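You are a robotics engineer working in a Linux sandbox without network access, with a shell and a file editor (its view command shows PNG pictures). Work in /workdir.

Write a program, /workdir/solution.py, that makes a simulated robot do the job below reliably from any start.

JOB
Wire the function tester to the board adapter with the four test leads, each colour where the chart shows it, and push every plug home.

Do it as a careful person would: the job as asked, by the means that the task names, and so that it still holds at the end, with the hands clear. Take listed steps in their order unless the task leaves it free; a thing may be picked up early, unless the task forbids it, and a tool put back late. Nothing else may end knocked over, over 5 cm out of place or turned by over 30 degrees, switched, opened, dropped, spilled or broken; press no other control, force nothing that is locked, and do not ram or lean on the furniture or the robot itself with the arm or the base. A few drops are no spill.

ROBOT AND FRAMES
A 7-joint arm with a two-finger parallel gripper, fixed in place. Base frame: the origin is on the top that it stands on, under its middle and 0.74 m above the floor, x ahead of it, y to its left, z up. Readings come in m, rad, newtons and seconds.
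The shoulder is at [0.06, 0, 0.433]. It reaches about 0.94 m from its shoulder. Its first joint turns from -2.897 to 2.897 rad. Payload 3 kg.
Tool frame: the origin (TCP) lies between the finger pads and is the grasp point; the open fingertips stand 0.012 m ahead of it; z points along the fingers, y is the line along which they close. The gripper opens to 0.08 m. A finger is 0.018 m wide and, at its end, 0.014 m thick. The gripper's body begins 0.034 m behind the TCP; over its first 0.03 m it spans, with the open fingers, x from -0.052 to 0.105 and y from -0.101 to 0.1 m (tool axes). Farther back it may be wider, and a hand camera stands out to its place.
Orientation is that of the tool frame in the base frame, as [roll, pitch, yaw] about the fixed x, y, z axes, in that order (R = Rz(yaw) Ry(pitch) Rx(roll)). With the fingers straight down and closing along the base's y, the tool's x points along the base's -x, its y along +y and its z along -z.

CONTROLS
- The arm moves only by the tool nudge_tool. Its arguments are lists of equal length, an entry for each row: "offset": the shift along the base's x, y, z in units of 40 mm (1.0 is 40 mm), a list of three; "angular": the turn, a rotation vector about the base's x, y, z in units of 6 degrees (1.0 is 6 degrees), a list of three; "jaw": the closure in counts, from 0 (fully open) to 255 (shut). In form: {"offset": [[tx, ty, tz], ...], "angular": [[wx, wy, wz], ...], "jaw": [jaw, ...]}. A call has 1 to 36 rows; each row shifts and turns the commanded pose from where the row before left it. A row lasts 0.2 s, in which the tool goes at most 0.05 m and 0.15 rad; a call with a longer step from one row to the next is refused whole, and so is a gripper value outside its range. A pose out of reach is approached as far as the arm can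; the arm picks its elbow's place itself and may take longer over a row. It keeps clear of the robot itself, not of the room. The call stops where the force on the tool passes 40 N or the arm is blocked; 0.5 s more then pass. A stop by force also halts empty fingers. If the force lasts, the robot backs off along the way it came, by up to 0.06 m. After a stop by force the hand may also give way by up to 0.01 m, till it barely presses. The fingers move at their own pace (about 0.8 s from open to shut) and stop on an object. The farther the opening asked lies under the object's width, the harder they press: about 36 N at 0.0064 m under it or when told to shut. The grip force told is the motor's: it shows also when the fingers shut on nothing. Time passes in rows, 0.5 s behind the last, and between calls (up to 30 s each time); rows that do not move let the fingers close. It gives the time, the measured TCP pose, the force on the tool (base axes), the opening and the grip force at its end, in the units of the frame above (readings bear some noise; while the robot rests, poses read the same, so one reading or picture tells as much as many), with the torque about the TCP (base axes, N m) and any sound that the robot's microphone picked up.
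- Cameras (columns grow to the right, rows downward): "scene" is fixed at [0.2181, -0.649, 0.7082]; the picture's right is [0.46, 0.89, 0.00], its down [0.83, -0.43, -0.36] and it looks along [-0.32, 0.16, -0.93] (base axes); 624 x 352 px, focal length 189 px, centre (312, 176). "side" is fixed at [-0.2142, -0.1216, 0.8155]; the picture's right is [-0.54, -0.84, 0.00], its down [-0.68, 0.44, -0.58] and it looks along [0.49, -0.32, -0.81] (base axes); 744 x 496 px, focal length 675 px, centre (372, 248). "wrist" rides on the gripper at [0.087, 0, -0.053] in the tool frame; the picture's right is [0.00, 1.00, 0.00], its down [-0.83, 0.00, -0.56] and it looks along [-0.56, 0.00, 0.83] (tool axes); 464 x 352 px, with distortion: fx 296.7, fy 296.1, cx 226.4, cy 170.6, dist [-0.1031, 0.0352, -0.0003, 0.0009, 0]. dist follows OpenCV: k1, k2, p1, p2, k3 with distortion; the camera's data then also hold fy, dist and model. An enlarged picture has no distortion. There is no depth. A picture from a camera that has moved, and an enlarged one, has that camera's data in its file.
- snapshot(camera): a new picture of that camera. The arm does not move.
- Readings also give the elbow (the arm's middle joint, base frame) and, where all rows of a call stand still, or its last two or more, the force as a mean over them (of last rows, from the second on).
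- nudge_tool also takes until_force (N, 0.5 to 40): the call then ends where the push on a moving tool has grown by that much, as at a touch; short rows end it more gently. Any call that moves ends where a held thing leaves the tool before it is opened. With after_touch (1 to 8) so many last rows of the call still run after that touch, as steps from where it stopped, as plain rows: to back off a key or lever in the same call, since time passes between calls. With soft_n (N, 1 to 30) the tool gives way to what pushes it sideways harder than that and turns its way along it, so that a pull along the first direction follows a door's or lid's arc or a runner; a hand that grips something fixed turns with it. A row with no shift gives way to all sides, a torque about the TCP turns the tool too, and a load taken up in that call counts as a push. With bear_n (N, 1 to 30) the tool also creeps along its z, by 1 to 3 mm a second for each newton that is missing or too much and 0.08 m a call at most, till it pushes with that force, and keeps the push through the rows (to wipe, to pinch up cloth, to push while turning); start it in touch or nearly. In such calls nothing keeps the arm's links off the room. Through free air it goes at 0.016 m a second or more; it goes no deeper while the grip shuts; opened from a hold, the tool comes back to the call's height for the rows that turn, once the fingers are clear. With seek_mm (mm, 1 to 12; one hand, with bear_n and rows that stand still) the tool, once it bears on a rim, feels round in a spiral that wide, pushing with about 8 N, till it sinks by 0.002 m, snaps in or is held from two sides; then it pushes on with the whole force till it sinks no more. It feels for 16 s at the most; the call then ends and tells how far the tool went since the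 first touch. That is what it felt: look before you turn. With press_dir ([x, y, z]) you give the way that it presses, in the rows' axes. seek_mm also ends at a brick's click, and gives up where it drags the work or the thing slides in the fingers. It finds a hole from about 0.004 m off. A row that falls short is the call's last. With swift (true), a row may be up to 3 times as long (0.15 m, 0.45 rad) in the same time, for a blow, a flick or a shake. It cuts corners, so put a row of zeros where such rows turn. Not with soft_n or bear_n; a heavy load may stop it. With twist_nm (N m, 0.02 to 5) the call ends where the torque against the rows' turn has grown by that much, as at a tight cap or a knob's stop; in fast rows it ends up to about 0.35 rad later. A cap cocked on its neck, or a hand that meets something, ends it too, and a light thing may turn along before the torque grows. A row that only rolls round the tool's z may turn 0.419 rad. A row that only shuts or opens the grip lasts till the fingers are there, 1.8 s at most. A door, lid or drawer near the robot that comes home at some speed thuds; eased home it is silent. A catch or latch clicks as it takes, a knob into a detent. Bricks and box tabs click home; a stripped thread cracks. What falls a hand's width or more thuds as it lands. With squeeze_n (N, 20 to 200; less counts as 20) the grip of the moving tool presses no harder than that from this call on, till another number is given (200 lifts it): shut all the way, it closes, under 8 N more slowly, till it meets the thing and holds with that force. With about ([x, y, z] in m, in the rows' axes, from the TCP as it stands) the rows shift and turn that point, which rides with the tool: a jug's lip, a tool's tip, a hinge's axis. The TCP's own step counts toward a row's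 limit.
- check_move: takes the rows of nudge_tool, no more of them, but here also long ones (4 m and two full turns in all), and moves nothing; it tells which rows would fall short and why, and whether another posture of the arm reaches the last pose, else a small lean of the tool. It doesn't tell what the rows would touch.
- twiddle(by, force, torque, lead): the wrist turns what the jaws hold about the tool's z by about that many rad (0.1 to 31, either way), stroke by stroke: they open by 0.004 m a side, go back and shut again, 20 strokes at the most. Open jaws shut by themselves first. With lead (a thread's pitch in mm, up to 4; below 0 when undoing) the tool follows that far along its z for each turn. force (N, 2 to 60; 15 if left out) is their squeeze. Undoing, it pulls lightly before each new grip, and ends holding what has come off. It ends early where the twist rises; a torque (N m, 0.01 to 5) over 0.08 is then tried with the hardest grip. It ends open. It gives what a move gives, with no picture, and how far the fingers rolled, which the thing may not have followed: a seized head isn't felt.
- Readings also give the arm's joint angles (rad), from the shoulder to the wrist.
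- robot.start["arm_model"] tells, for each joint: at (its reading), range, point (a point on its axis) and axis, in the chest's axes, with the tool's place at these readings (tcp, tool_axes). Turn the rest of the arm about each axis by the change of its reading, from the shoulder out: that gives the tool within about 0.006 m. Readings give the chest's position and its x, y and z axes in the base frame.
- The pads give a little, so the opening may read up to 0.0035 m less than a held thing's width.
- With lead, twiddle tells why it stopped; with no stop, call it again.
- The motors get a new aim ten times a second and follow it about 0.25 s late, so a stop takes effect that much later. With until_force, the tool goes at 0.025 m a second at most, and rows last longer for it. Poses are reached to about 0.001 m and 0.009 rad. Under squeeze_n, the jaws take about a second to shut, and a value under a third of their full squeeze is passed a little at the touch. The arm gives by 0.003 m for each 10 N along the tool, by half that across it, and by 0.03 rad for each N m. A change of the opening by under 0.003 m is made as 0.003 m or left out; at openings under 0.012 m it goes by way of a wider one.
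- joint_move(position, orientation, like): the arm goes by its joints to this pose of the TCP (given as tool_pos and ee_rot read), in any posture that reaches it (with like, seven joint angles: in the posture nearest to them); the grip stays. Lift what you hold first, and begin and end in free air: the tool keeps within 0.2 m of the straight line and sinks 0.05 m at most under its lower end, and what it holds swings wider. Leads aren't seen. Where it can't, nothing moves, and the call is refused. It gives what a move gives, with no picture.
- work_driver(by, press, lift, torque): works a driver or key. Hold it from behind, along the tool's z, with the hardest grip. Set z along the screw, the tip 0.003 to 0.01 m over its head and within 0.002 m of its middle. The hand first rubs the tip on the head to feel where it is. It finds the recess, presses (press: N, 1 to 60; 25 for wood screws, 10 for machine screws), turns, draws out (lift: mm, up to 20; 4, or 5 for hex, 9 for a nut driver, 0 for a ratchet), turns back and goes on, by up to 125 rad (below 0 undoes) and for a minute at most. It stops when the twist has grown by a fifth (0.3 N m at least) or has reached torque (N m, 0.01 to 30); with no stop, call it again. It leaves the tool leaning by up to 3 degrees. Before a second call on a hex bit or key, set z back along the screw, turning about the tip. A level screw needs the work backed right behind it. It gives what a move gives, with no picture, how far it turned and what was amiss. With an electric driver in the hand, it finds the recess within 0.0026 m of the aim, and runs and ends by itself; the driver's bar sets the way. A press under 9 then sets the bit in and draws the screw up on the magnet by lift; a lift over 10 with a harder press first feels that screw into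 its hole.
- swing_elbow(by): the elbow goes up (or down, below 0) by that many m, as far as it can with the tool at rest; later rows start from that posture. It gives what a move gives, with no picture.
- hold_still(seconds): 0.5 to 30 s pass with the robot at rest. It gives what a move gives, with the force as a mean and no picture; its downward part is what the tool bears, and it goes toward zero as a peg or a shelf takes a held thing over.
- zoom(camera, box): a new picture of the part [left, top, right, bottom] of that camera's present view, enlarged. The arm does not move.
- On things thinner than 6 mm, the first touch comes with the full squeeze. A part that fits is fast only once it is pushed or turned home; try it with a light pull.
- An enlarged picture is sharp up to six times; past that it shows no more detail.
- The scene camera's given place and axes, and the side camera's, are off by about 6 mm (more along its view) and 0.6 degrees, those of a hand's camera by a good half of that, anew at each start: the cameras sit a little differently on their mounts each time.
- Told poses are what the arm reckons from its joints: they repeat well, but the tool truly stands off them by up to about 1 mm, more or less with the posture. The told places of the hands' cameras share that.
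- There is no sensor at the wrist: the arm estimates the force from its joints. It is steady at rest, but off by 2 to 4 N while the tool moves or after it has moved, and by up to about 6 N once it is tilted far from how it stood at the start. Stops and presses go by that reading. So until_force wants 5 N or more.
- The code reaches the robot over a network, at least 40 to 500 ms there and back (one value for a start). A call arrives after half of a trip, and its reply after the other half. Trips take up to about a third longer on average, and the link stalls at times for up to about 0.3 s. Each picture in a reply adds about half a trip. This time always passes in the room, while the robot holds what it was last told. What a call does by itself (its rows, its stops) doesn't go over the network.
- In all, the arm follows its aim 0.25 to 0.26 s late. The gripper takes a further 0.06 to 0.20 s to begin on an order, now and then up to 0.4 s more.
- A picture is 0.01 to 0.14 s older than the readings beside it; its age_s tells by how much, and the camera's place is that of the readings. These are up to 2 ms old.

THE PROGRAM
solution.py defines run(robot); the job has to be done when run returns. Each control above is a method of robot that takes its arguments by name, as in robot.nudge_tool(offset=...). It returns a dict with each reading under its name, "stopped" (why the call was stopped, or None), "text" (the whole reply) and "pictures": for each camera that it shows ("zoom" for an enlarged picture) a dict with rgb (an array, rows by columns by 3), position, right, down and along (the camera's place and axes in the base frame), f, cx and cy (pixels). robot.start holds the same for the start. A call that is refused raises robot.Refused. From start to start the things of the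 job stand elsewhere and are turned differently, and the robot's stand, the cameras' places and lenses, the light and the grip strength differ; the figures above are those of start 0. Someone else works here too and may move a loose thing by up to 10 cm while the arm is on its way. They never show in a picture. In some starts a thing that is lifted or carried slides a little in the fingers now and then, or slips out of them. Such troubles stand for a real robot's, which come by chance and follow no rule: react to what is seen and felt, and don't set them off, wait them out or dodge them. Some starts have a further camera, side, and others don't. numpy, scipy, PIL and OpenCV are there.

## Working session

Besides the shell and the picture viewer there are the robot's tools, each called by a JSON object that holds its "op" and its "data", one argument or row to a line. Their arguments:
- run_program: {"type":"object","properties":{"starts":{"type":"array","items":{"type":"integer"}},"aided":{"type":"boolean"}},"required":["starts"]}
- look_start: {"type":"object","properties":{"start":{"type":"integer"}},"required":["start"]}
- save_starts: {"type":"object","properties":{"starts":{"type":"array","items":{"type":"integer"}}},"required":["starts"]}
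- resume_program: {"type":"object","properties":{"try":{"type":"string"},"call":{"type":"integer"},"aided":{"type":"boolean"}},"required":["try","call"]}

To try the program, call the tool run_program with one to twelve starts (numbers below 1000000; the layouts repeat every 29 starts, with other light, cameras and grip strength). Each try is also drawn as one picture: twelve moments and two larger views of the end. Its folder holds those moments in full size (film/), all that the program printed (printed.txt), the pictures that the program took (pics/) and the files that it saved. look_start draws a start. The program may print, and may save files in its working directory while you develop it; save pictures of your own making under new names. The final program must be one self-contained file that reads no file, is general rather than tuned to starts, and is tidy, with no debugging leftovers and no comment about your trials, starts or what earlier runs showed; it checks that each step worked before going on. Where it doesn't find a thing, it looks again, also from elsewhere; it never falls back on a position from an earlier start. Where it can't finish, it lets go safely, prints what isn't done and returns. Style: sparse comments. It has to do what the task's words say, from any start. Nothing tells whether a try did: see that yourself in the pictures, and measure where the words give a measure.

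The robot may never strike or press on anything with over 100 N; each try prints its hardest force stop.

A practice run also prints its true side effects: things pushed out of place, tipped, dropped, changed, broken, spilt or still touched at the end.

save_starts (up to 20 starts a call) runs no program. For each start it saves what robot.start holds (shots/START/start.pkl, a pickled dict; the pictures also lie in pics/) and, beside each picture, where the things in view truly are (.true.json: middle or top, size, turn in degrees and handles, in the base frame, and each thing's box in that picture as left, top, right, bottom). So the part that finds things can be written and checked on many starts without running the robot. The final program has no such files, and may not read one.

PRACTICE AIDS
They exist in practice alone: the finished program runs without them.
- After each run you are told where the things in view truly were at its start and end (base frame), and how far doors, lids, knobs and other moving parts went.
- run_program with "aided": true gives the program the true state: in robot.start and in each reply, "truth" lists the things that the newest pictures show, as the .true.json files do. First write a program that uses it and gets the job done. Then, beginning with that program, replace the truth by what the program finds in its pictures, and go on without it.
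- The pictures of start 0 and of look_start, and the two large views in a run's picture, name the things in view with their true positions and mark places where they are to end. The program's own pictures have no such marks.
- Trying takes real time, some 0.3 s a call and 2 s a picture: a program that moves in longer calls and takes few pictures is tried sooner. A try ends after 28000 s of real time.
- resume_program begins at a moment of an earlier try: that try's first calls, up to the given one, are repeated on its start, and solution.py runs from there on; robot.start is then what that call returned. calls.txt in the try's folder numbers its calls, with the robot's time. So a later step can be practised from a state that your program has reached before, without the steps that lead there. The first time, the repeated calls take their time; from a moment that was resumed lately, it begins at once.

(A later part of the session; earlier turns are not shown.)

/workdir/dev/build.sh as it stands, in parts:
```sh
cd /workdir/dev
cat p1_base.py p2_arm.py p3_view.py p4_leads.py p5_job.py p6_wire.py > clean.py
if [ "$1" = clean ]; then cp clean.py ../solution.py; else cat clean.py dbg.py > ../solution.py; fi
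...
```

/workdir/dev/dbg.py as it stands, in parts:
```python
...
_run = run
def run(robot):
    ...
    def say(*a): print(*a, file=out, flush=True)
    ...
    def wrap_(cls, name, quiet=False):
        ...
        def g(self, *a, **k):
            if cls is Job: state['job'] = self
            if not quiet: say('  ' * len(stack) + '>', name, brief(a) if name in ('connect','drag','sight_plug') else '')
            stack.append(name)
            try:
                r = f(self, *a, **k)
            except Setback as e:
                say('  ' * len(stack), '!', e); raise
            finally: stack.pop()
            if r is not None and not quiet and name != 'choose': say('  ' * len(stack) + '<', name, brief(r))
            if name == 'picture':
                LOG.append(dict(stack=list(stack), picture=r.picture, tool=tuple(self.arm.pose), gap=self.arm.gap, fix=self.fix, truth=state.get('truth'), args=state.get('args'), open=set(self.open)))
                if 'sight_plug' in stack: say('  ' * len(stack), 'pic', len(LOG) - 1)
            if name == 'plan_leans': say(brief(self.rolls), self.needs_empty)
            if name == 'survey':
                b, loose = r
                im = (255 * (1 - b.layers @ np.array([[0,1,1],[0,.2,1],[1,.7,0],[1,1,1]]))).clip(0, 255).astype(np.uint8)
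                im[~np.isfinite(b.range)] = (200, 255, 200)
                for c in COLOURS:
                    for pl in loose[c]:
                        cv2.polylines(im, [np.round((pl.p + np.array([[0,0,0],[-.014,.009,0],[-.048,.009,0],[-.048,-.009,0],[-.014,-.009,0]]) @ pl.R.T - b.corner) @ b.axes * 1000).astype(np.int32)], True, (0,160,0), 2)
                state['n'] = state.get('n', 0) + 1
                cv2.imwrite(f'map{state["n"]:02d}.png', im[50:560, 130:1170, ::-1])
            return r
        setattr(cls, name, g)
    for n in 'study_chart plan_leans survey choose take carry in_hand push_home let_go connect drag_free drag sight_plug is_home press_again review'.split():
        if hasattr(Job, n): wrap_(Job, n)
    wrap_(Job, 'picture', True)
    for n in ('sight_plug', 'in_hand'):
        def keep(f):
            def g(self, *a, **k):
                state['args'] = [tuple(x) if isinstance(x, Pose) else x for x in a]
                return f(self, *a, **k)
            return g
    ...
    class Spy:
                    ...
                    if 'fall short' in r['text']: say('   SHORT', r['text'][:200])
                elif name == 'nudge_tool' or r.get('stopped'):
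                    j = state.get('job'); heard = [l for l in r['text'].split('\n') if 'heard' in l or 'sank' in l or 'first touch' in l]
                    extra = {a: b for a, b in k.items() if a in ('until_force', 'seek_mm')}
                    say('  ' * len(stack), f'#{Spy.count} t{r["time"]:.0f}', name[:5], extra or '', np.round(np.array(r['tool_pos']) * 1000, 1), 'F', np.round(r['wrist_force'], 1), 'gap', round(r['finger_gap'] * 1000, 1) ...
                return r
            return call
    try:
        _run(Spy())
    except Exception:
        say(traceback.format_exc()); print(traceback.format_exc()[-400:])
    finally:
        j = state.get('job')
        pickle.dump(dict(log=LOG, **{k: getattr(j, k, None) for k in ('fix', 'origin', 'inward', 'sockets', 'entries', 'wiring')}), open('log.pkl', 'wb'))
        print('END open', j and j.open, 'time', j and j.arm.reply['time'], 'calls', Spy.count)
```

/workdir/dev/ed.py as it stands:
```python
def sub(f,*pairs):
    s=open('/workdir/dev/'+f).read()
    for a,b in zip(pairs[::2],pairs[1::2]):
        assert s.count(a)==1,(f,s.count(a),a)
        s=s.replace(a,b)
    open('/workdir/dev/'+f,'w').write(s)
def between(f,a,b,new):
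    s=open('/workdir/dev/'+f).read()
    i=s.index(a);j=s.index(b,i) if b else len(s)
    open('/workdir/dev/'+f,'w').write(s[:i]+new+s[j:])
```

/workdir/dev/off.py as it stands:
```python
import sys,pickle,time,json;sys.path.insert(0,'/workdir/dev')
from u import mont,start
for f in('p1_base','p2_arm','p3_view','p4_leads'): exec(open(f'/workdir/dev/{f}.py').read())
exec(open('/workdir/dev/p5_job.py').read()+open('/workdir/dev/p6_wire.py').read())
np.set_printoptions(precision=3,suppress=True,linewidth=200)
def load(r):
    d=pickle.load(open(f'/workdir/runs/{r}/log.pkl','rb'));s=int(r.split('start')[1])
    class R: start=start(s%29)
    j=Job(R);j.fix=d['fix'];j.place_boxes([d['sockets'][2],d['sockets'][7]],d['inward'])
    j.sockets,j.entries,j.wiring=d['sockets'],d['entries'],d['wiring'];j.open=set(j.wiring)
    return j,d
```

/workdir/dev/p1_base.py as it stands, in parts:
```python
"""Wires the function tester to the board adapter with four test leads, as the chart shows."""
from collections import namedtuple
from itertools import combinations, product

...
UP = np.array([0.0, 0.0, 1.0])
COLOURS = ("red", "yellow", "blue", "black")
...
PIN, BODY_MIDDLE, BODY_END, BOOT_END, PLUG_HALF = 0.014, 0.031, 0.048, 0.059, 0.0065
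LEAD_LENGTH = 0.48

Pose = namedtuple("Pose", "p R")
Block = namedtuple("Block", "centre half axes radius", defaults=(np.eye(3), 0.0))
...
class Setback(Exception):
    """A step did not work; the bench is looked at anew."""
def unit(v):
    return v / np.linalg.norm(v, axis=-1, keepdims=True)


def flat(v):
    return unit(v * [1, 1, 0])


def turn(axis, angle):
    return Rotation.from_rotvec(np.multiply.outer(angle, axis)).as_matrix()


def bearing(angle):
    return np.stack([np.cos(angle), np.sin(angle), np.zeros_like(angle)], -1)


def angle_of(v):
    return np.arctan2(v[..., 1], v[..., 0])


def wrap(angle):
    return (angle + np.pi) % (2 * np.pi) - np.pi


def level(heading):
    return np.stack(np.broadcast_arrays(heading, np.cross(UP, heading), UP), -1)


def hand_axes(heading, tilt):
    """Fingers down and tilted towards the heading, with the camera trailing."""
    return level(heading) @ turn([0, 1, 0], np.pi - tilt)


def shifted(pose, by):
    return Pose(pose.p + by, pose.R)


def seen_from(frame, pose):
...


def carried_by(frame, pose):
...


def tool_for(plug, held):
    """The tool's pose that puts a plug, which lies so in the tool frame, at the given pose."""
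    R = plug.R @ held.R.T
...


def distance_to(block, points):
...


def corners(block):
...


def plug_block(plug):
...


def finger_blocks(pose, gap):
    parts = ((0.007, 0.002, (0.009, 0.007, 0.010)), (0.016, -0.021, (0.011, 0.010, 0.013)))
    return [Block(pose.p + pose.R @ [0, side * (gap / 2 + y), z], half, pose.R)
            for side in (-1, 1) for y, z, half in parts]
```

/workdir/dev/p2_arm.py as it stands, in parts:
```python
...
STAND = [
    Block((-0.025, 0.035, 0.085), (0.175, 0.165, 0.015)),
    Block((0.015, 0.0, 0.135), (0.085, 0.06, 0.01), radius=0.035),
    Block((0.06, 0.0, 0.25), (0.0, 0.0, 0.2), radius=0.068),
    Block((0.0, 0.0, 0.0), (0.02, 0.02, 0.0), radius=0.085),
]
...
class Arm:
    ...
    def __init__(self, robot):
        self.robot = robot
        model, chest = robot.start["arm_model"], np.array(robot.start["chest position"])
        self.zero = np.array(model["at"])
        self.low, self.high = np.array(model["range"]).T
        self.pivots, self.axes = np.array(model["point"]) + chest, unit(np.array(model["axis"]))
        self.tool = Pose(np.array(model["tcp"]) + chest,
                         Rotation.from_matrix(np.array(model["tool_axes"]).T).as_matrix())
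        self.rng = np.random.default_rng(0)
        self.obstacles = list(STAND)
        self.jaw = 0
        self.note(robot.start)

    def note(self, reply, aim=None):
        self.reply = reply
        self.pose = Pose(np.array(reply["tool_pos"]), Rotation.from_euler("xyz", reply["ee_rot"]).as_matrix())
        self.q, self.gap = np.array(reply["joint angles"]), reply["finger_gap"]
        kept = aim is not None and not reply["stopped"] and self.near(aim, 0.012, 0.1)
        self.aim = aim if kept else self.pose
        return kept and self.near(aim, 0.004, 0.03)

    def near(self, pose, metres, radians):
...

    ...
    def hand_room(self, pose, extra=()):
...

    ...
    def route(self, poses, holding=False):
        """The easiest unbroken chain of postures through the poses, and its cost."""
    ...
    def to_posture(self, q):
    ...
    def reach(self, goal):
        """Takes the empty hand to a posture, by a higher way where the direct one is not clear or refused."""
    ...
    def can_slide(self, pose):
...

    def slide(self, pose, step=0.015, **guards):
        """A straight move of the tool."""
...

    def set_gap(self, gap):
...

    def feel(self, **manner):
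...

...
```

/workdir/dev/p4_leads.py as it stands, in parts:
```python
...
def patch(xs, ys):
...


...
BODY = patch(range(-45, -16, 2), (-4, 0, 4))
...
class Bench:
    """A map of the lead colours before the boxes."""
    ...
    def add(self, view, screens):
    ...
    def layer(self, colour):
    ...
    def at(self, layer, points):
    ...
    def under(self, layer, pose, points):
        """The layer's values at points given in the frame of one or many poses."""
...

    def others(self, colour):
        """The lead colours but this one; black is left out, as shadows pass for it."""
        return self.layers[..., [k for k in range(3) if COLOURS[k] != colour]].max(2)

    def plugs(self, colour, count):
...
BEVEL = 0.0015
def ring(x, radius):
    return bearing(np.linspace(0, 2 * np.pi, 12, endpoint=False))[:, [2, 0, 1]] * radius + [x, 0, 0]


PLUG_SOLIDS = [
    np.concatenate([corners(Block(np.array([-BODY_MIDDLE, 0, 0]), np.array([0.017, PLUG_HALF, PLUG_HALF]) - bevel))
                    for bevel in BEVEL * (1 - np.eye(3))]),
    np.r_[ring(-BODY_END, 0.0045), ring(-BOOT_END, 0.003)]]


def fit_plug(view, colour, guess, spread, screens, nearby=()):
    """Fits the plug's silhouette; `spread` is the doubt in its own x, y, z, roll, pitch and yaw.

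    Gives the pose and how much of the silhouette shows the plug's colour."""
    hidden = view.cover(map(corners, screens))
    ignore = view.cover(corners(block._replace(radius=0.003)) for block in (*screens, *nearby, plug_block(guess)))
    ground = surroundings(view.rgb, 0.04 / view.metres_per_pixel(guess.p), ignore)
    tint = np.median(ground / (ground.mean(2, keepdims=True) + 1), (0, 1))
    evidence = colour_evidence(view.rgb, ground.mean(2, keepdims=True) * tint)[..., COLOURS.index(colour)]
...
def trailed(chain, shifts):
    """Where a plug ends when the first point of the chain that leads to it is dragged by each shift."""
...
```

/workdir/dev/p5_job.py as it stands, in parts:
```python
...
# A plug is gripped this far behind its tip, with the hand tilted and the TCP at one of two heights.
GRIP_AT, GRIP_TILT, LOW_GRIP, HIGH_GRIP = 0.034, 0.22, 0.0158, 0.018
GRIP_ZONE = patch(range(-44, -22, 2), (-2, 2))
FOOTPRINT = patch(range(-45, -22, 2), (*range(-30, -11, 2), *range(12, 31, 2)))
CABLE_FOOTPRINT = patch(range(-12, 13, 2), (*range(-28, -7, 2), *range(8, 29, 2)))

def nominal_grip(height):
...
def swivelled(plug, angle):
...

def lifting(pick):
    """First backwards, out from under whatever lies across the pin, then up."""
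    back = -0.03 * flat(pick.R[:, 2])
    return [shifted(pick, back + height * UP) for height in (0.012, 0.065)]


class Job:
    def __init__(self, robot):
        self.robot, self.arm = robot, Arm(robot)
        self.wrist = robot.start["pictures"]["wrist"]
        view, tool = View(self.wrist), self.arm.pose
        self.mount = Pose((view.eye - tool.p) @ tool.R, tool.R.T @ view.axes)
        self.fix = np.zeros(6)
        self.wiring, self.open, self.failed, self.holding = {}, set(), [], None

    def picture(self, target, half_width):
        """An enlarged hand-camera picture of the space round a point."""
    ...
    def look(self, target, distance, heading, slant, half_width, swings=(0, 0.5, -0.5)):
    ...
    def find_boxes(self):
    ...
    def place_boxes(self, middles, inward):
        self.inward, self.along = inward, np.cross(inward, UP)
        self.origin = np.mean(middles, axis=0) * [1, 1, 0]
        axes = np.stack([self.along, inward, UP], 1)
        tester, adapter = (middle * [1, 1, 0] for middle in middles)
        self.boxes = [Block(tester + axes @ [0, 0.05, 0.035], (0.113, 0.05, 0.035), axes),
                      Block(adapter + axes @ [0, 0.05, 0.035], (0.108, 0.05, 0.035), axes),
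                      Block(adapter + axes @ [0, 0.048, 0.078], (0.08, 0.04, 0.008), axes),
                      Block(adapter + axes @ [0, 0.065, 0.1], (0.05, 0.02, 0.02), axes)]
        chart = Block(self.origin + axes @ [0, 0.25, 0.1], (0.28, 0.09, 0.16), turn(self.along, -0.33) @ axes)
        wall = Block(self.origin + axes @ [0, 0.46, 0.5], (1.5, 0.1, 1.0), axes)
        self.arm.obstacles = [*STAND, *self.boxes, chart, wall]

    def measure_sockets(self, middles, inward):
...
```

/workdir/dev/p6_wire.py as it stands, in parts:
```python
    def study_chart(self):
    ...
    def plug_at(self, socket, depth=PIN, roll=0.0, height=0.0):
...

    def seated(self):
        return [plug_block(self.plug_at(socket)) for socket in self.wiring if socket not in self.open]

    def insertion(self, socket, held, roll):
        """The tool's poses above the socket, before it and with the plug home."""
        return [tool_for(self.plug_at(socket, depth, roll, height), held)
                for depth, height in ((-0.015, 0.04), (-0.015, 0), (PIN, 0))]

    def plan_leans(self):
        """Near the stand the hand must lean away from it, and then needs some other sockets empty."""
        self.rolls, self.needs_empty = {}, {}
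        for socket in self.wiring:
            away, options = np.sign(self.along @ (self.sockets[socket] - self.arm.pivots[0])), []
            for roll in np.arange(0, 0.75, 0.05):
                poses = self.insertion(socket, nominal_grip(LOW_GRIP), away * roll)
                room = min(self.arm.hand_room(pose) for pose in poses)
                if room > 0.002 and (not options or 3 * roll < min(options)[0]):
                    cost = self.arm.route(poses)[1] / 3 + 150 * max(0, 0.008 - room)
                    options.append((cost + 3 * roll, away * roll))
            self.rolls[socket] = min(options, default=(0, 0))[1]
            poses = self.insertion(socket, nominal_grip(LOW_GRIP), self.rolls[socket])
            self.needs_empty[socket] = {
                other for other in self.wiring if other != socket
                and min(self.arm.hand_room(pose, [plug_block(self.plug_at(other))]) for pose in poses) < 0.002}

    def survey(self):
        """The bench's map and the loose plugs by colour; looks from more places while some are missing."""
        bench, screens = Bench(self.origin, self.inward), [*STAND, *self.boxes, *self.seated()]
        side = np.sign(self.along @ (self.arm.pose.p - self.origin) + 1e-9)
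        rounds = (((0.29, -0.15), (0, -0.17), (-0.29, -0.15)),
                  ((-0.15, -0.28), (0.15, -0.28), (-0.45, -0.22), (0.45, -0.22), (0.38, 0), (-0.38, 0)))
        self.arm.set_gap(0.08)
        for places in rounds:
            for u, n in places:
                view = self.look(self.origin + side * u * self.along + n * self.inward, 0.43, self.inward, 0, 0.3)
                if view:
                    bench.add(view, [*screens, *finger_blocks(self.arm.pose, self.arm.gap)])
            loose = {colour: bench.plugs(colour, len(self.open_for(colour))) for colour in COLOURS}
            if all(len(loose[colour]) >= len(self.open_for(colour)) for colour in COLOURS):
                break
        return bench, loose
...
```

```bash
cd /workdir/dev && python - <<'EOF'
from ed import *
between('p4_leads.py','BEVEL = ','def fit_plug','''def ring(x, radius):
    return bearing(np.linspace(0, 2 * np.pi, 12, endpoint=False))[:, [2, 0, 1]] * radius + [x, 0, 0]


PLUG_SOLIDS = [
    np.concatenate([corners(Block(np.array([-BODY_MIDDLE, 0, 0]), np.array([0.017, 0.0062, 0.0062]) - bevel))
                    for bevel in 0.0012 * (1 - np.eye(3))]),
    np.r_[ring(-BODY_END, 0.0046), ring(-BOOT_END, 0.003)]]


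''')
sub('p4_leads.py','''    def others(self, colour):
        """The lead colours but this one; black is left out, as shadows pass for it."""
        return self.layers[..., [k for k in range(3) if COLOURS[k] != colour]].max(2)
''','''    def others(self, colour):
        """The lead colours but this one; black counts less, as shadows pass for it."""
        return np.max([self.layer(other) * (0.65 if other == "black" else 1) for other in COLOURS if other != colour], 0)
''')
sub('p1_base.py','''def finger_blocks(''','''def finger_room(pose, gap, blocks):
    parts = np.array([(side * (gap / 2 + y), z, r) for side in (-1, 1)
                      for y, z, r in ((0.007, 0.004, 0.009), (0.008, -0.008, 0.01), (0.013, -0.021, 0.011))])
    centres = pose.p[..., None, :] + parts[:, :2] @ np.swapaxes(pose.R, -1, -2)[..., 1:, :]
    gaps = [distance_to(block, centres) - parts[:, 2] for block in blocks]
    return np.min(gaps, (0, -1)) if gaps else np.inf


def finger_blocks(''')
sub('p2_arm.py','''        kept = aim is not None and not reply["stopped"] and self.near(aim, 0.012, 0.1)
''','''        self.heard.update(re.findall("snap|pop", "".join(re.findall("heard:.*", reply.get("text", "")))))
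        kept = aim is not None and not reply["stopped"] and self.near(aim, 0.025, 0.1)
''',"        self.jaw = 0\n","        self.jaw, self.heard = 0, set()\n")
sub('p1_base.py','from collections import namedtuple\nfrom itertools import combinations, product','import re\nfrom collections import namedtuple\nfrom itertools import product')
sub('p5_job.py','''                      Block(adapter + axes @ [0, 0.048, 0.078], (0.08, 0.04, 0.008), axes),
''','''                      Block(adapter + axes @ [0, 0.05, 0.075], (0.063, 0.043, 0.006), axes),
                      Block(adapter + axes @ [0, 0.05, 0.08], (0.08, 0.014, 0.01), axes),
''','''        wall = Block(self.origin + axes @ [0, 0.46, 0.5], (1.5, 0.1, 1.0), axes)
        self.arm.obstacles = [*STAND, *self.boxes, chart, wall]
''','''        walls = [Block(self.origin + axes @ [0, 0.46, 0.5], (1.5, 0.1, 1.0), axes),
                 Block(self.origin + axes @ [0.7, 0, 0.5], (0.1, 1.5, 1.0), axes)]
        self.arm.obstacles = [*STAND, *self.boxes, chart, *walls]
''',"0.034, 0.22, 0.0158, 0.018","0.037, 0.3, 0.0163, 0.0187",
"FOOTPRINT = patch(range(-45, -22, 2), (*range(-30, -11, 2), *range(12, 31, 2)))","FOOTPRINT = patch(range(-46, -21, 2), (*range(-30, -11, 2), *range(12, 31, 2)))",
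"CABLE_FOOTPRINT = patch(range(-12, 13, 2), (*range(-28, -7, 2), *range(8, 29, 2)))","CABLE_FOOTPRINT = patch(range(-13, 14, 2), range(-26, 27, 2))\n\nGrasp = namedtuple(\"Grasp\", \"cost plug skew held\")",
'''def lifting(pick):
    """First backwards, out from under whatever lies across the pin, then up."""
    back = -0.03 * flat(pick.R[:, 2])
    return [shifted(pick, back + height * UP) for height in (0.012, 0.065)]
''','''def taking(pick):
    """Above the plug, on it, backwards out from under whatever lies across the pin, and up."""
    back = -0.03 * flat(pick.R[:, 2])
    return [shifted(pick, by) for by in (0.075 * UP, 0, back + 0.012 * UP, back + 0.065 * UP)]
''',
"        self.wiring, self.open, self.failed, self.holding = {}, set(), [], None\n",
"        self.wiring, self.open, self.unchecked = {}, set(), set()\n        self.failed, self.holding, self.drawn = [], None, []\n")
between('p6_wire.py','    def seated(',None,'''    def seated(self):
        return [plug_block(self.plug_at(socket)) for socket in self.wiring if socket not in self.open]

    def open_for(self, colour):
        return sorted(socket for socket in self.open if self.wiring[socket] == colour)

    def away(self, socket):
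        return np.sign(self.along @ (self.sockets[socket] - self.arm.pivots[0]))

    def insertion(self, socket, held):
        """The tool's poses above the socket, before it and with the plug home."""
        return [tool_for(self.plug_at(socket, depth, self.rolls[socket], height), held)
                for depth, height in ((-0.015, 0.04), (-0.015, 0), (PIN, 0))]

    def room(self, pose, gap, plugs):
        return np.minimum(self.arm.hand_room(pose, plugs), finger_room(pose, gap, plugs))

    def plan_sockets(self):
        """Near the stand the hand must lean away from it, and then needs some other sockets empty."""
        self.rolls, self.needs_empty, self.show_poses, held = {}, {}, {}, nominal_grip(LOW_GRIP)
        for socket in self.wiring:
            best = (np.inf, 0)
            for roll in np.arange(0, 0.7, 0.05):
                self.rolls[socket] = self.away(socket) * roll
                poses = self.insertion(socket, held)
                cost = 3 * roll + 300 * max(0, 0.01 - min(self.arm.hand_room(pose) for pose in poses))
                if cost < best[0]:
                    best = min(best, (cost + self.arm.route(poses)[1] / 3, self.rolls[socket]))
            self.rolls[socket] = best[1]
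            self.needs_empty[socket] = {
                other for other in self.wiring if other != socket and 0.002 > min(
                    self.room(pose, 0.02, [plug_block(self.plug_at(other))]) for pose in self.insertion(socket, held))}
            for aside in (0, 0.05, 0.1, 0.15):
                spot = self.sockets[socket] - 0.11 * self.inward + self.away(socket) * aside * self.along
                pose = self.show_poses[socket] = Pose(spot + 0.05 * UP, hand_axes(self.inward, -0.2))
                if self.arm.hand_room(pose) > 0.03 and self.arm.route([pose])[1] < 1.5:
                    break

    def survey(self):
        """The bench's map and the loose plugs by colour; looks from more places while some are missing."""
        bench, screens = Bench(self.origin, self.inward), [*STAND, *self.boxes, *self.seated()]
        side = np.sign(self.along @ (self.arm.pose.p - self.origin) + 1e-9)
        rounds = (((0.29, -0.15), (0, -0.18), (-0.29, -0.15)),
                  ((-0.15, -0.25), (0.15, -0.25), (0.4, -0.24), (0.38, 0), (-0.38, 0), (-0.4, -0.24)))
        self.arm.set_gap(0.08)
        for places in rounds:
            for u, n in places:
                view = self.look(self.origin + side * u * self.along + n * self.inward, 0.43, self.inward, 0, 0.3)
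                if view:
                    bench.add(view, [*screens, *finger_blocks(self.arm.pose, self.arm.gap)])
            loose = {colour: bench.plugs(colour, len(self.open_for(colour))) for colour in COLOURS}
            if sum(map(len, loose.values())) == len(self.open):
                break
        return bench, loose

    def crowding(self, bench, plug):
        """For one or many plug poses: 0 where the fingers have room, 1 beside cables, inf where barred."""
        barred = self.room(tool_for(plug, nominal_grip(LOW_GRIP)), 0.028, self.seated()) < 0.003
        barred |= bench.under(bench.thick, plug, FOOTPRINT).max(-1) > 0.6
        return np.where(barred, np.inf, bench.under(bench.anything, plug, FOOTPRINT).max(-1) > 0.55)

    def plan_grasp(self, bench, colour, plug):
        own, other = (bench.under(layer, plug, GRIP_ZONE) for layer in (bench.layer(colour), bench.others(colour)))
        if ((other > 0.6) | (own < 0.2)).sum() > 2 or self.has_failed(plug.p):
            return None
        crowding = {skew: float(self.crowding(bench, swivelled(plug, skew))) for skew in (0, 0.2, -0.2)}
        for cost, skew in sorted((crowding[skew] + 6 * abs(skew), skew) for skew in crowding):
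            held = nominal_grip(HIGH_GRIP if crowding[skew] else LOW_GRIP)
            poses = taking(tool_for(swivelled(plug, skew), held))
            if cost < np.inf and min(map(self.arm.hand_room, poses)) > 0.002 and self.arm.route(poses)[1] < 5:
                return Grasp(cost, plug, skew, held)
        return None

    def has_failed(self, spot):
        return any(np.linalg.norm(spot - other) < 0.012 for other in self.failed)

    def ways(self, first, last):
        """Chains of tool poses from one pose to another, turning either way round."""
        swing = wrap(angle_of(last.R[:, 1]) - angle_of(first.R[:, 1]))
        for angle in (swing, swing - 2 * np.pi * np.sign(swing))[:1 + int(abs(swing) > 1.5)]:
            rest = Rotation.from_matrix((turn(UP, angle) @ first.R).T @ last.R).as_rotvec()
            count = int(max(np.linalg.norm(last.p - first.p) / 0.08, abs(angle) / 0.4, np.linalg.norm(rest) / 0.25))
            for arch in (0, 0.035, 0.07):
                poses = [Pose(first.p + t * (last.p - first.p) + arch * (t < 1) * UP,
                              turn(UP, t * angle) @ first.R @ Rotation.from_rotvec(t * rest).as_matrix())
                         for t in np.linspace(0, 1, count + 2)[1:]]
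                if all(self.arm.hand_room(pose) > 0.012 for pose in poses[:-1]):
                    yield poses
                    break

    def plan_connection(self, colour, plugs, grasps):
        """The socket, grasp and starting posture that least disturb and twist the lead, or None."""
        sockets, options = self.open_for(colour), []
        for grasp, socket in product(grasps, sockets):
            if any(socket in self.needs_empty[other] for other in sockets):
                continue
            here, there = grasp.plug.p, self.sockets[socket]
            cost = np.linalg.norm(there - here)
            for partner, rest in product((p.p for p in plugs if p is not grasp.plug), set(sockets) - {socket}):
                order = np.sign(np.array([here - partner, there - partner, there - self.sockets[rest]]) @ self.along)
                cost += np.abs(np.diff(order)).sum() / 2 + np.linalg.norm(self.sockets[rest] - partner)
                cost += 5 * max(0, np.linalg.norm(there - partner) - 0.36)
            options.append((cost, socket, grasp))
        for _, socket, grasp in sorted(options, key=lambda option: option[0]):
            poses = taking(tool_for(swivelled(grasp.plug, grasp.skew), grasp.held))
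            routes = [self.arm.route(poses + way) for way in self.ways(poses[-1], self.show_poses[socket])]
            chain, _ = min(routes, key=lambda route: route[1], default=(None, 0))
            if chain:
                return socket, grasp, chain[0]
        return None

    def sight_plug(self, colour, guess, spread, half_width):
        view = self.picture(guess.p - BODY_MIDDLE * guess.R[:, 0], half_width)
        return fit_plug(view, colour, guess, spread, finger_blocks(self.arm.pose, self.arm.gap))

    def take(self, colour, grasp, posture):
        arm = self.arm
        self.failed.append(grasp.plug.p)
        arm.set_gap(0.028 + 0.03 * abs(grasp.skew))
        if not arm.reach(posture):
            raise Setback("the plug was not reached")
        plug, match = self.sight_plug(colour, grasp.plug, (0.004, 0.004, 0, 0, 0, 0.1), 0.07)
        if match < 0.6 or np.linalg.norm(plug.p - grasp.plug.p) > 0.009:
            raise Setback("the plug does not lie where it was seen")
        pick = tool_for(swivelled(plug, grasp.skew), grasp.held)
        self.shut_on_plug(pick)
        self.failed.pop()
        self.holding = pick
        for pose in taking(pick)[2:]:
            self.check_hold(arm.slide(pose, 0.01))

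    def shut_on_plug(self, pose):
        arm = self.arm
        if arm.can_slide(pose) and arm.slide(shifted(pose, 0.02 * UP)) and arm.slide(pose, 0.004, until_force=8):
            arm.set_gap(0)
        if not 0.0105 < arm.gap < 0.0138:
            raise Setback("the fingers did not close on the plug alone")

    def check_hold(self, arrived=True):
        if self.arm.gap < 0.009:
            self.holding = None
            raise Setback("the plug slipped out")
        if not arrived:
            raise Setback("the hand was stopped on its way")

    def carry(self, goal, onward=()):
        for _ in range(3):
            routes = [(*self.arm.route([*way, *onward], holding=True), way) for way in self.ways(self.arm.pose, goal)]
            chain, _, way = min(routes, key=lambda route: route[1], default=(None, 0, ()))
            if chain:
                for q in chain[:len(way)]:
                    self.check_hold(self.arm.to_posture(q))
                return
        raise Setback("no way was found for the plug")

    def in_hand(self, colour, held):
        """How the plug lies between the fingers: as it was taken, unless the picture shows that it has slid."""
        expected = carried_by(self.arm.pose, held)
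        plug, match = self.sight_plug(colour, expected, (0.003, 0.001, 0.003, 0, 0.1, 0), 0.04)
        self.check_hold()
        slid = seen_from(expected, plug)
        if match < 0.7 or abs(slid.R[2, 0]) > 0.3 or np.linalg.norm(slid.p) > 0.016:
            raise Setback("the plug has slid too far in the fingers")
        if abs(slid.R[2, 0]) < 0.06 and abs(slid.p[2]) < 0.002 and abs(slid.p[0]) < 0.005:
            return held
        return carried_by(held, Pose(slid.p * [1, 0, 1], slid.R))

    def advance(self, socket, held, depth, step, **guards):
        """Moves along the socket's axis till the pin is that deep; gives the depth that it reached."""
        def depth_at(tool):
            return (carried_by(tool, held).p - self.sockets[socket]) @ self.entries[socket]

        self.arm.slide(shifted(self.arm.aim, self.entries[socket] * (depth - depth_at(self.arm.aim))), step, **guards)
        self.check_hold()
        return depth_at(self.arm.pose), depth_at

    def enter(self, socket, held):
        """Gets the pin into the socket, feeling for it if the pin meets the rim."""
        arm, before = self.arm, self.insertion(socket, held)[1]
        self.check_hold(arm.can_slide(before) and arm.slide(before, 0.005, until_force=10))
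        self.advance(socket, held, -0.005, 0.004, until_force=8)
        start, depth_at = self.advance(socket, held, 0.01, 0.0012, until_force=7)
        if start > 0.0035:
            return
        self.advance(socket, held, start - 0.003, 0.002)
        arm.feel(bear_n=20, seek_mm=5, press_dir=self.entries[socket].tolist())
        self.check_hold()
        if depth_at(arm.pose) < 0.006:
            self.advance(socket, held, -0.015, 0.004)
            raise Setback("the pin did not find the socket")

    def push_home(self, socket, held):
        for force in (23, 32):
            if "snap" not in self.arm.heard:
                pushing = -np.dot(self.arm.reply["wrist_force"], self.entries[socket])
                self.advance(socket, held, PIN + 0.018, 0.001, until_force=float(np.clip(force - pushing, 5, force)))
        if "snap" not in self.arm.heard:
            self.unchecked.add(socket // 5)

    def connect(self, socket, grasp, posture):
        colour = self.wiring[socket]
        self.take(colour, grasp, posture)
        self.carry(self.show_poses[socket], self.insertion(socket, grasp.held)[:1])
        held = self.in_hand(colour, grasp.held)
        above, *onward = self.insertion(socket, held)
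        if min(self.room(pose, 0.013, self.seated()) for pose in onward) < -0.002:
            raise Setback("the hand has no room at the socket")
        self.carry(above, onward)
        self.arm.heard.discard("snap")
        self.enter(socket, held)
        self.holding = None
        self.open.remove(socket)
        self.push_home(socket, held)

    def press_again(self, socket, depth):
        arm, held = self.arm, nominal_grip(LOW_GRIP)
        pose = tool_for(self.plug_at(socket, depth, self.rolls[socket]), held)
        others = [plug_block(self.plug_at(other)) for other in self.wiring if other not in self.open | {socket}]
        chain, _ = arm.route([shifted(pose, 0.06 * UP), pose, self.insertion(socket, held)[2]])
        arm.set_gap(0.022)
        if self.room(pose, 0.022, others) < -0.002 or not chain or not arm.reach(chain[0]):
            raise Setback("the plug was not reached")
        self.shut_on_plug(pose)
        arm.heard.discard("snap")
        self.push_home(socket, held)

    def review(self, box):
        """Looks at a box's plugs from above; finds those that have come out and presses one that is not home."""
        self.arm.set_gap(0.08)
        view = self.look(self.sockets[5 * box + 2] - 0.035 * self.inward, 0.25, self.inward, 0.1, 0.12)
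        if not view:
            raise Setback("the plugs could not be looked at")
        screens = [*STAND[:2], *self.boxes, *finger_blocks(self.arm.pose, self.arm.gap)]
        for socket in sorted(set(self.wiring) - self.open):
            if socket // 5 == box:
                guess = self.plug_at(socket, PIN - 0.002, self.rolls[socket])
                plug, match = fit_plug(view, self.wiring[socket], guess, (0.003, 0.001, 0, 0, 0, 0), screens, self.seated())
                depth = (plug.p - self.sockets[socket]) @ self.entries[socket]
                self.note_review(socket, depth, match)
                if match < 0.6 or depth < 0.001:
                    self.open.add(socket)
                elif depth < PIN - 0.0022:
                    return self.press_again(socket, depth)
        self.unchecked.discard(box)

    def note_review(self, socket, depth, match):
        pass

    def let_go(self):
        """Lays a plug that is still held back where it lay, opens the hand a little and draws it back."""
        arm = self.arm
        if self.holding is not None:
            above, pick = taking(self.holding)[:2]
            try:
                arm.slide(shifted(arm.pose, UP * max(0, 0.08 - arm.pose.p[2])))
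                self.carry(above)
            except Setback:
                pass
            if self.holding is not None:
                arm.slide(shifted(arm.pose, UP * (pick.p[2] + 0.002 - arm.pose.p[2])), 0.005, until_force=8)
            self.holding = None
        if not arm.near(arm.aim, 0.002, 1):
            arm.slide(arm.pose, 0.004)
        if arm.gap < 0.018:
            arm.set_gap(0.02)
        if arm.pose.p[2] < 0.09:
            arm.slide(shifted(arm.pose, -arm.pose.R[:, 2] * min(0.075, 0.11 - arm.pose.p[2])))

    def drags(self, bench, colour, plug):
        """Ways to draw a plug by its cable to a place where it can be taken: (cost, grip pose, shift)."""
        cable, own, others = bench.cable(colour, plug), bench.layer(colour), bench.others(colour)
        shifts = np.concatenate([reach * bearing(np.arange(16) * np.pi / 8) for reach in (0.05, 0.09, 0.14, 0.2)])
        anchors = [self.plug_at(socket, PIN - BOOT_END).p for socket, its in self.wiring.items()
                   if its == colour and socket not in self.open]
        to_edge = np.inf if anchors else max(0, BENCH_DEPTH + ((cable - self.origin) @ self.inward).min())
        for i in range(3, min(len(cable) - 1, 32), 2):
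            run = flat(cable[i - 1] - cable[i + 1])
            spot, beside = Pose(cable[i], level(run)), np.abs(CABLE_FOOTPRINT[:, 1]) > 0.0075
            if (bench.under(others, spot, CABLE_FOOTPRINT).max() > 0.5 or bench.at(own, cable[i - 1:i + 2]).min() < 0.3
                    or bench.under(own, spot, CABLE_FOOTPRINT[beside]).max() > 0.5):
                continue
            plugs = trailed(np.r_[cable[i::-1], [plug.p - BODY_MIDDLE * plug.R[:, 0]]], shifts)
            picks, ends = tool_for(plugs, nominal_grip(LOW_GRIP)), cable[i] + shifts
            cost = (self.crowding(bench, plugs) + 3 * np.linalg.norm(shifts, axis=1) + 0.03 * i
                    + 2 * (bench.under(others, plugs, BODY).max(-1) > 0.5) + 0.5 * (1 - plugs.R[..., 0] @ self.inward)
                    + 40 * np.maximum(0, 0.03 - self.arm.hand_room(picks))
                    + 25 * np.maximum(0, 0.3 - np.linalg.norm((picks.p - self.arm.pivots[0])[:, :2], axis=1))
                    + 15 * np.maximum(0, -shifts @ self.inward - to_edge))
            allowed = (unit(shifts) @ run < 0.3) & (np.linalg.norm(plugs.p - plug.p, axis=1) > 0.03) & (cost < 8)
            for points in (ends, plugs.p):
                allowed &= (points - self.origin) @ self.inward > 0.03 - BENCH_DEPTH
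                allowed &= np.abs((points - self.origin) @ self.along) < 0.42
            for anchor in anchors:
                slack = max(LEAD_LENGTH - 0.01 * i - 0.04, np.linalg.norm(cable[i] - anchor))
                allowed &= np.linalg.norm(ends - anchor, axis=1) < slack
            for swing in (0, 0.5, -0.5, np.pi, np.pi + 0.5, np.pi - 0.5):
                grip = Pose(cable[i] * [1, 1, 0] + 0.013 * UP, hand_axes(turn(UP, swing) @ run, 0))
                rooms = [self.room(shifted(grip, t * shifts), 0.024, self.seated()) for t in (0, 0.33, 0.67, 1)]
                for k in np.flatnonzero(allowed & (np.min(rooms, 0) > 0.003) & (not self.has_failed(grip.p))):
                    yield cost[k] + 0.6 * abs(np.sin(swing)), grip, shifts[k]

    def plan_drag(self, bench, colour, plugs):
        options = [option for plug in plugs for option in self.drags(bench, colour, plug)]
        unreachable = []
        for _, grip, shift in sorted(options, key=lambda option: option[0]):
            if sum(grip is other for other in unreachable) < 2 and len(unreachable) < 80:
                chain, cost = self.arm.route([shifted(grip, by) for by in (0.08 * UP, 0, shift / 2, shift)])
                if cost < 4:
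                    return grip, shift, chain[0]
                unreachable.append(grip)
        return None

    def drag(self, grip, shift, posture):
        arm = self.arm
        self.failed.append(grip.p)
        arm.set_gap(0.024)
        if not (arm.reach(posture) and arm.can_slide(grip) and arm.slide(shifted(grip, 0.012 * UP))):
            raise Setback("the cable was not reached")
        arm.slide(shifted(grip, -0.006 * UP), 0.0015, until_force=6)
        if arm.pose.p[2] < grip.p[2] + 0.0015:
            arm.slide(shifted(arm.pose, 0.0007 * UP))
            arm.set_gap(0)
        if not 0.0008 < arm.gap < 0.0048:
            raise Setback("the cable was not caught")
        arm.slide(shifted(grip, 0.008 * UP))
        goal = shifted(grip, shift + 0.008 * UP)
        if not (arm.can_slide(goal) and arm.slide(goal, 0.005, until_force=7)):
            raise Setback("the cable was not drawn all the way")

    def laid_cable(self, colour):
        """Roughly where a lead will lie when both its plugs are in."""
        a, b = (self.plug_at(socket, PIN - BOOT_END).p for socket, its in self.wiring.items() if its == colour)
        t = np.linspace(0, 1, 40)[:, None]
        sag = 0.39 * np.sqrt(max(0, LEAD_LENGTH ** 2 - (b - a) @ (b - a)))
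        return (a + t * (b - a) - 4 * sag * t * (1 - t) * self.inward) * [1, 1, 0]

    def turn_of(self, bench, loose, colour):
        """Low for the lead to go on with: one that is begun, lies on top and will not cover other plugs."""
        sockets, rest = self.open_for(colour), [other for other in loose if other != colour and loose[other]]
        blocking = any(self.needs_empty[other].intersection(sockets) for other in self.open.difference(sockets))
        cables = [bench.cable(colour, plug) for plug in loose[colour]]
        points = np.concatenate([np.linspace(cable[:-1], cable[1:], 10).reshape(-1, 3) for cable in cables])
        hidden = bench.at(bench.layer(colour), points) < 0.3
        above = sum((hidden & (bench.at(bench.layer(other), points) > 0.7)).sum() > 1 for other in rest)
        covered = sum(distance_to(plug_block(plug), self.laid_cable(colour)).min() < 0.025
                      for other in rest for plug in loose[other])
        return 100 * blocking + 20 * len(sockets) + 2 * above + covered

    def step(self):
        bench, loose = self.survey()
        grasps = {colour: [self.plan_grasp(bench, colour, plug) for plug in loose[colour]] for colour in COLOURS}
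        turns = {colour: self.turn_of(bench, loose, colour) + 1.5 * grasps[colour].count(None)
                 for colour in COLOURS if loose[colour]}
        for colour in sorted(turns, key=turns.get):
            stuck = [plug for plug, grasp in zip(loose[colour], grasps[colour]) if grasp is None]
            connection = self.plan_connection(colour, loose[colour], list(filter(None, grasps[colour])))
            if not connection or stuck and self.drawn.count(colour) < 3:
                drag = self.plan_drag(bench, colour, stuck or loose[colour])
                if drag:
                    self.drawn.append(colour)
                    return self.drag(*drag)
            if connection:
                return self.connect(*connection)
        raise Setback("no plug can be taken or drawn free")

    def wire(self):
        self.find_boxes()
        self.study_chart()
        self.plan_sockets()
        for _ in range(30):
            try:
                if self.unchecked:
                    self.review(min(self.unchecked))
                elif self.open:
                    self.step()
                    if not self.open:
                        self.unchecked = {0, 1}
                else:
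                    return
            except Setback as setback:
                print(f"Trying again: {setback}.")
            self.let_go()
            if "pop" in self.arm.heard:
                self.arm.heard.remove("pop")
                self.unchecked = {0, 1}


def run(robot):
    job = Job(robot)
    try:
        job.wire()
    except GiveUp as reason:
        print(f"Not done: {reason}.")
''')
sub('p1_base.py',"LEAD_LENGTH = 0.48\n","LEAD_LENGTH, BENCH_DEPTH = 0.48, 0.35\n")
sub('dbg.py',"'study_chart plan_leans survey choose take carry in_hand push_home let_go connect drag_free drag sight_plug is_home press_again review'","'plan_sockets survey take carry in_hand enter let_go connect drag sight_plug press_again review note_review'",
"name == 'plan_leans'","name == 'plan_sockets'","('connect','drag','sight_plug')","('connect','drag','sight_plug','note_review')",
"say('  ' * len(stack), '!', e); raise","say('  ' * len(stack), '!', e, self.arm.q) if not hasattr(e,'told') else 0; e.told=1; raise",
"    try:\n        _run(Spy())","""    global print
    said = []; real_print = print
    def print(text):
        if text not in said: real_print(text)
        said.append(text)
    try:
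        _run(Spy())""","'calls', Spy.count)","'calls', Spy.count, 'setbacks', len(said), 'drags', j and j.drawn)","        print('END","        real_print('END")
s=open('dbg.py').read().replace("real_print = print","import builtins; real_print = builtins.print");open('dbg.py','w').write(s)
EOF
sh build.sh; cat > /tmp/a.py <<'EOF'
exec(open('/workdir/dev/off.py').read())
for r in('011_start17','011_start0','011_start6'):
    j,d=load(r);t=time.time();j.plan_sockets();print(time.time()-t,{k:round(float(v),2) for k,v in j.rolls.items()},j.needs_empty,[round(float(min(map(j.arm.hand_room,j.insertion(k,nominal_grip(LOW_GRIP)))))*1000) for k in j.wiring])
EOF
python /tmp/a.py
```

```text
1.843048095703125 {0: -0.0, 1: -0.0, 3: -0.0, 4: -0.0, 5: -0.0, 6: -0.0, 8: -0.25, 9: -0.45} {0: set(), 1: set(), 3: set(), 4: set(), 5: set(), 6: set(), 8: set(), 9: {8, 6}} [24, 24, 24, 23, 19, 18, 10, 7]
1.0329148769378662 {0: 0.3, 1: 0.0, 3: 0.0, 4: 0.0, 5: 0.0, 6: 0.0, 8: 0.0, 9: 0.0} {0: set(), 1: set(), 3: set(), 4: set(), 5: set(), 6: set(), 8: set(), 9: set()} [12, 24, 24, 24, 19, 18, 18, 19]
1.0656230449676514 {0: 0.05, 1: 0.0, 3: 0.0, 4: 0.0, 5: 0.0, 6: 0.0, 8: 0.0, 9: 0.0} {0: set(), 1: set(), 3: set(), 4: set(), 5: set(), 6: set(), 8: set(), 9: set()} [21, 24, 24, 24, 19, 18, 18, 19]
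```

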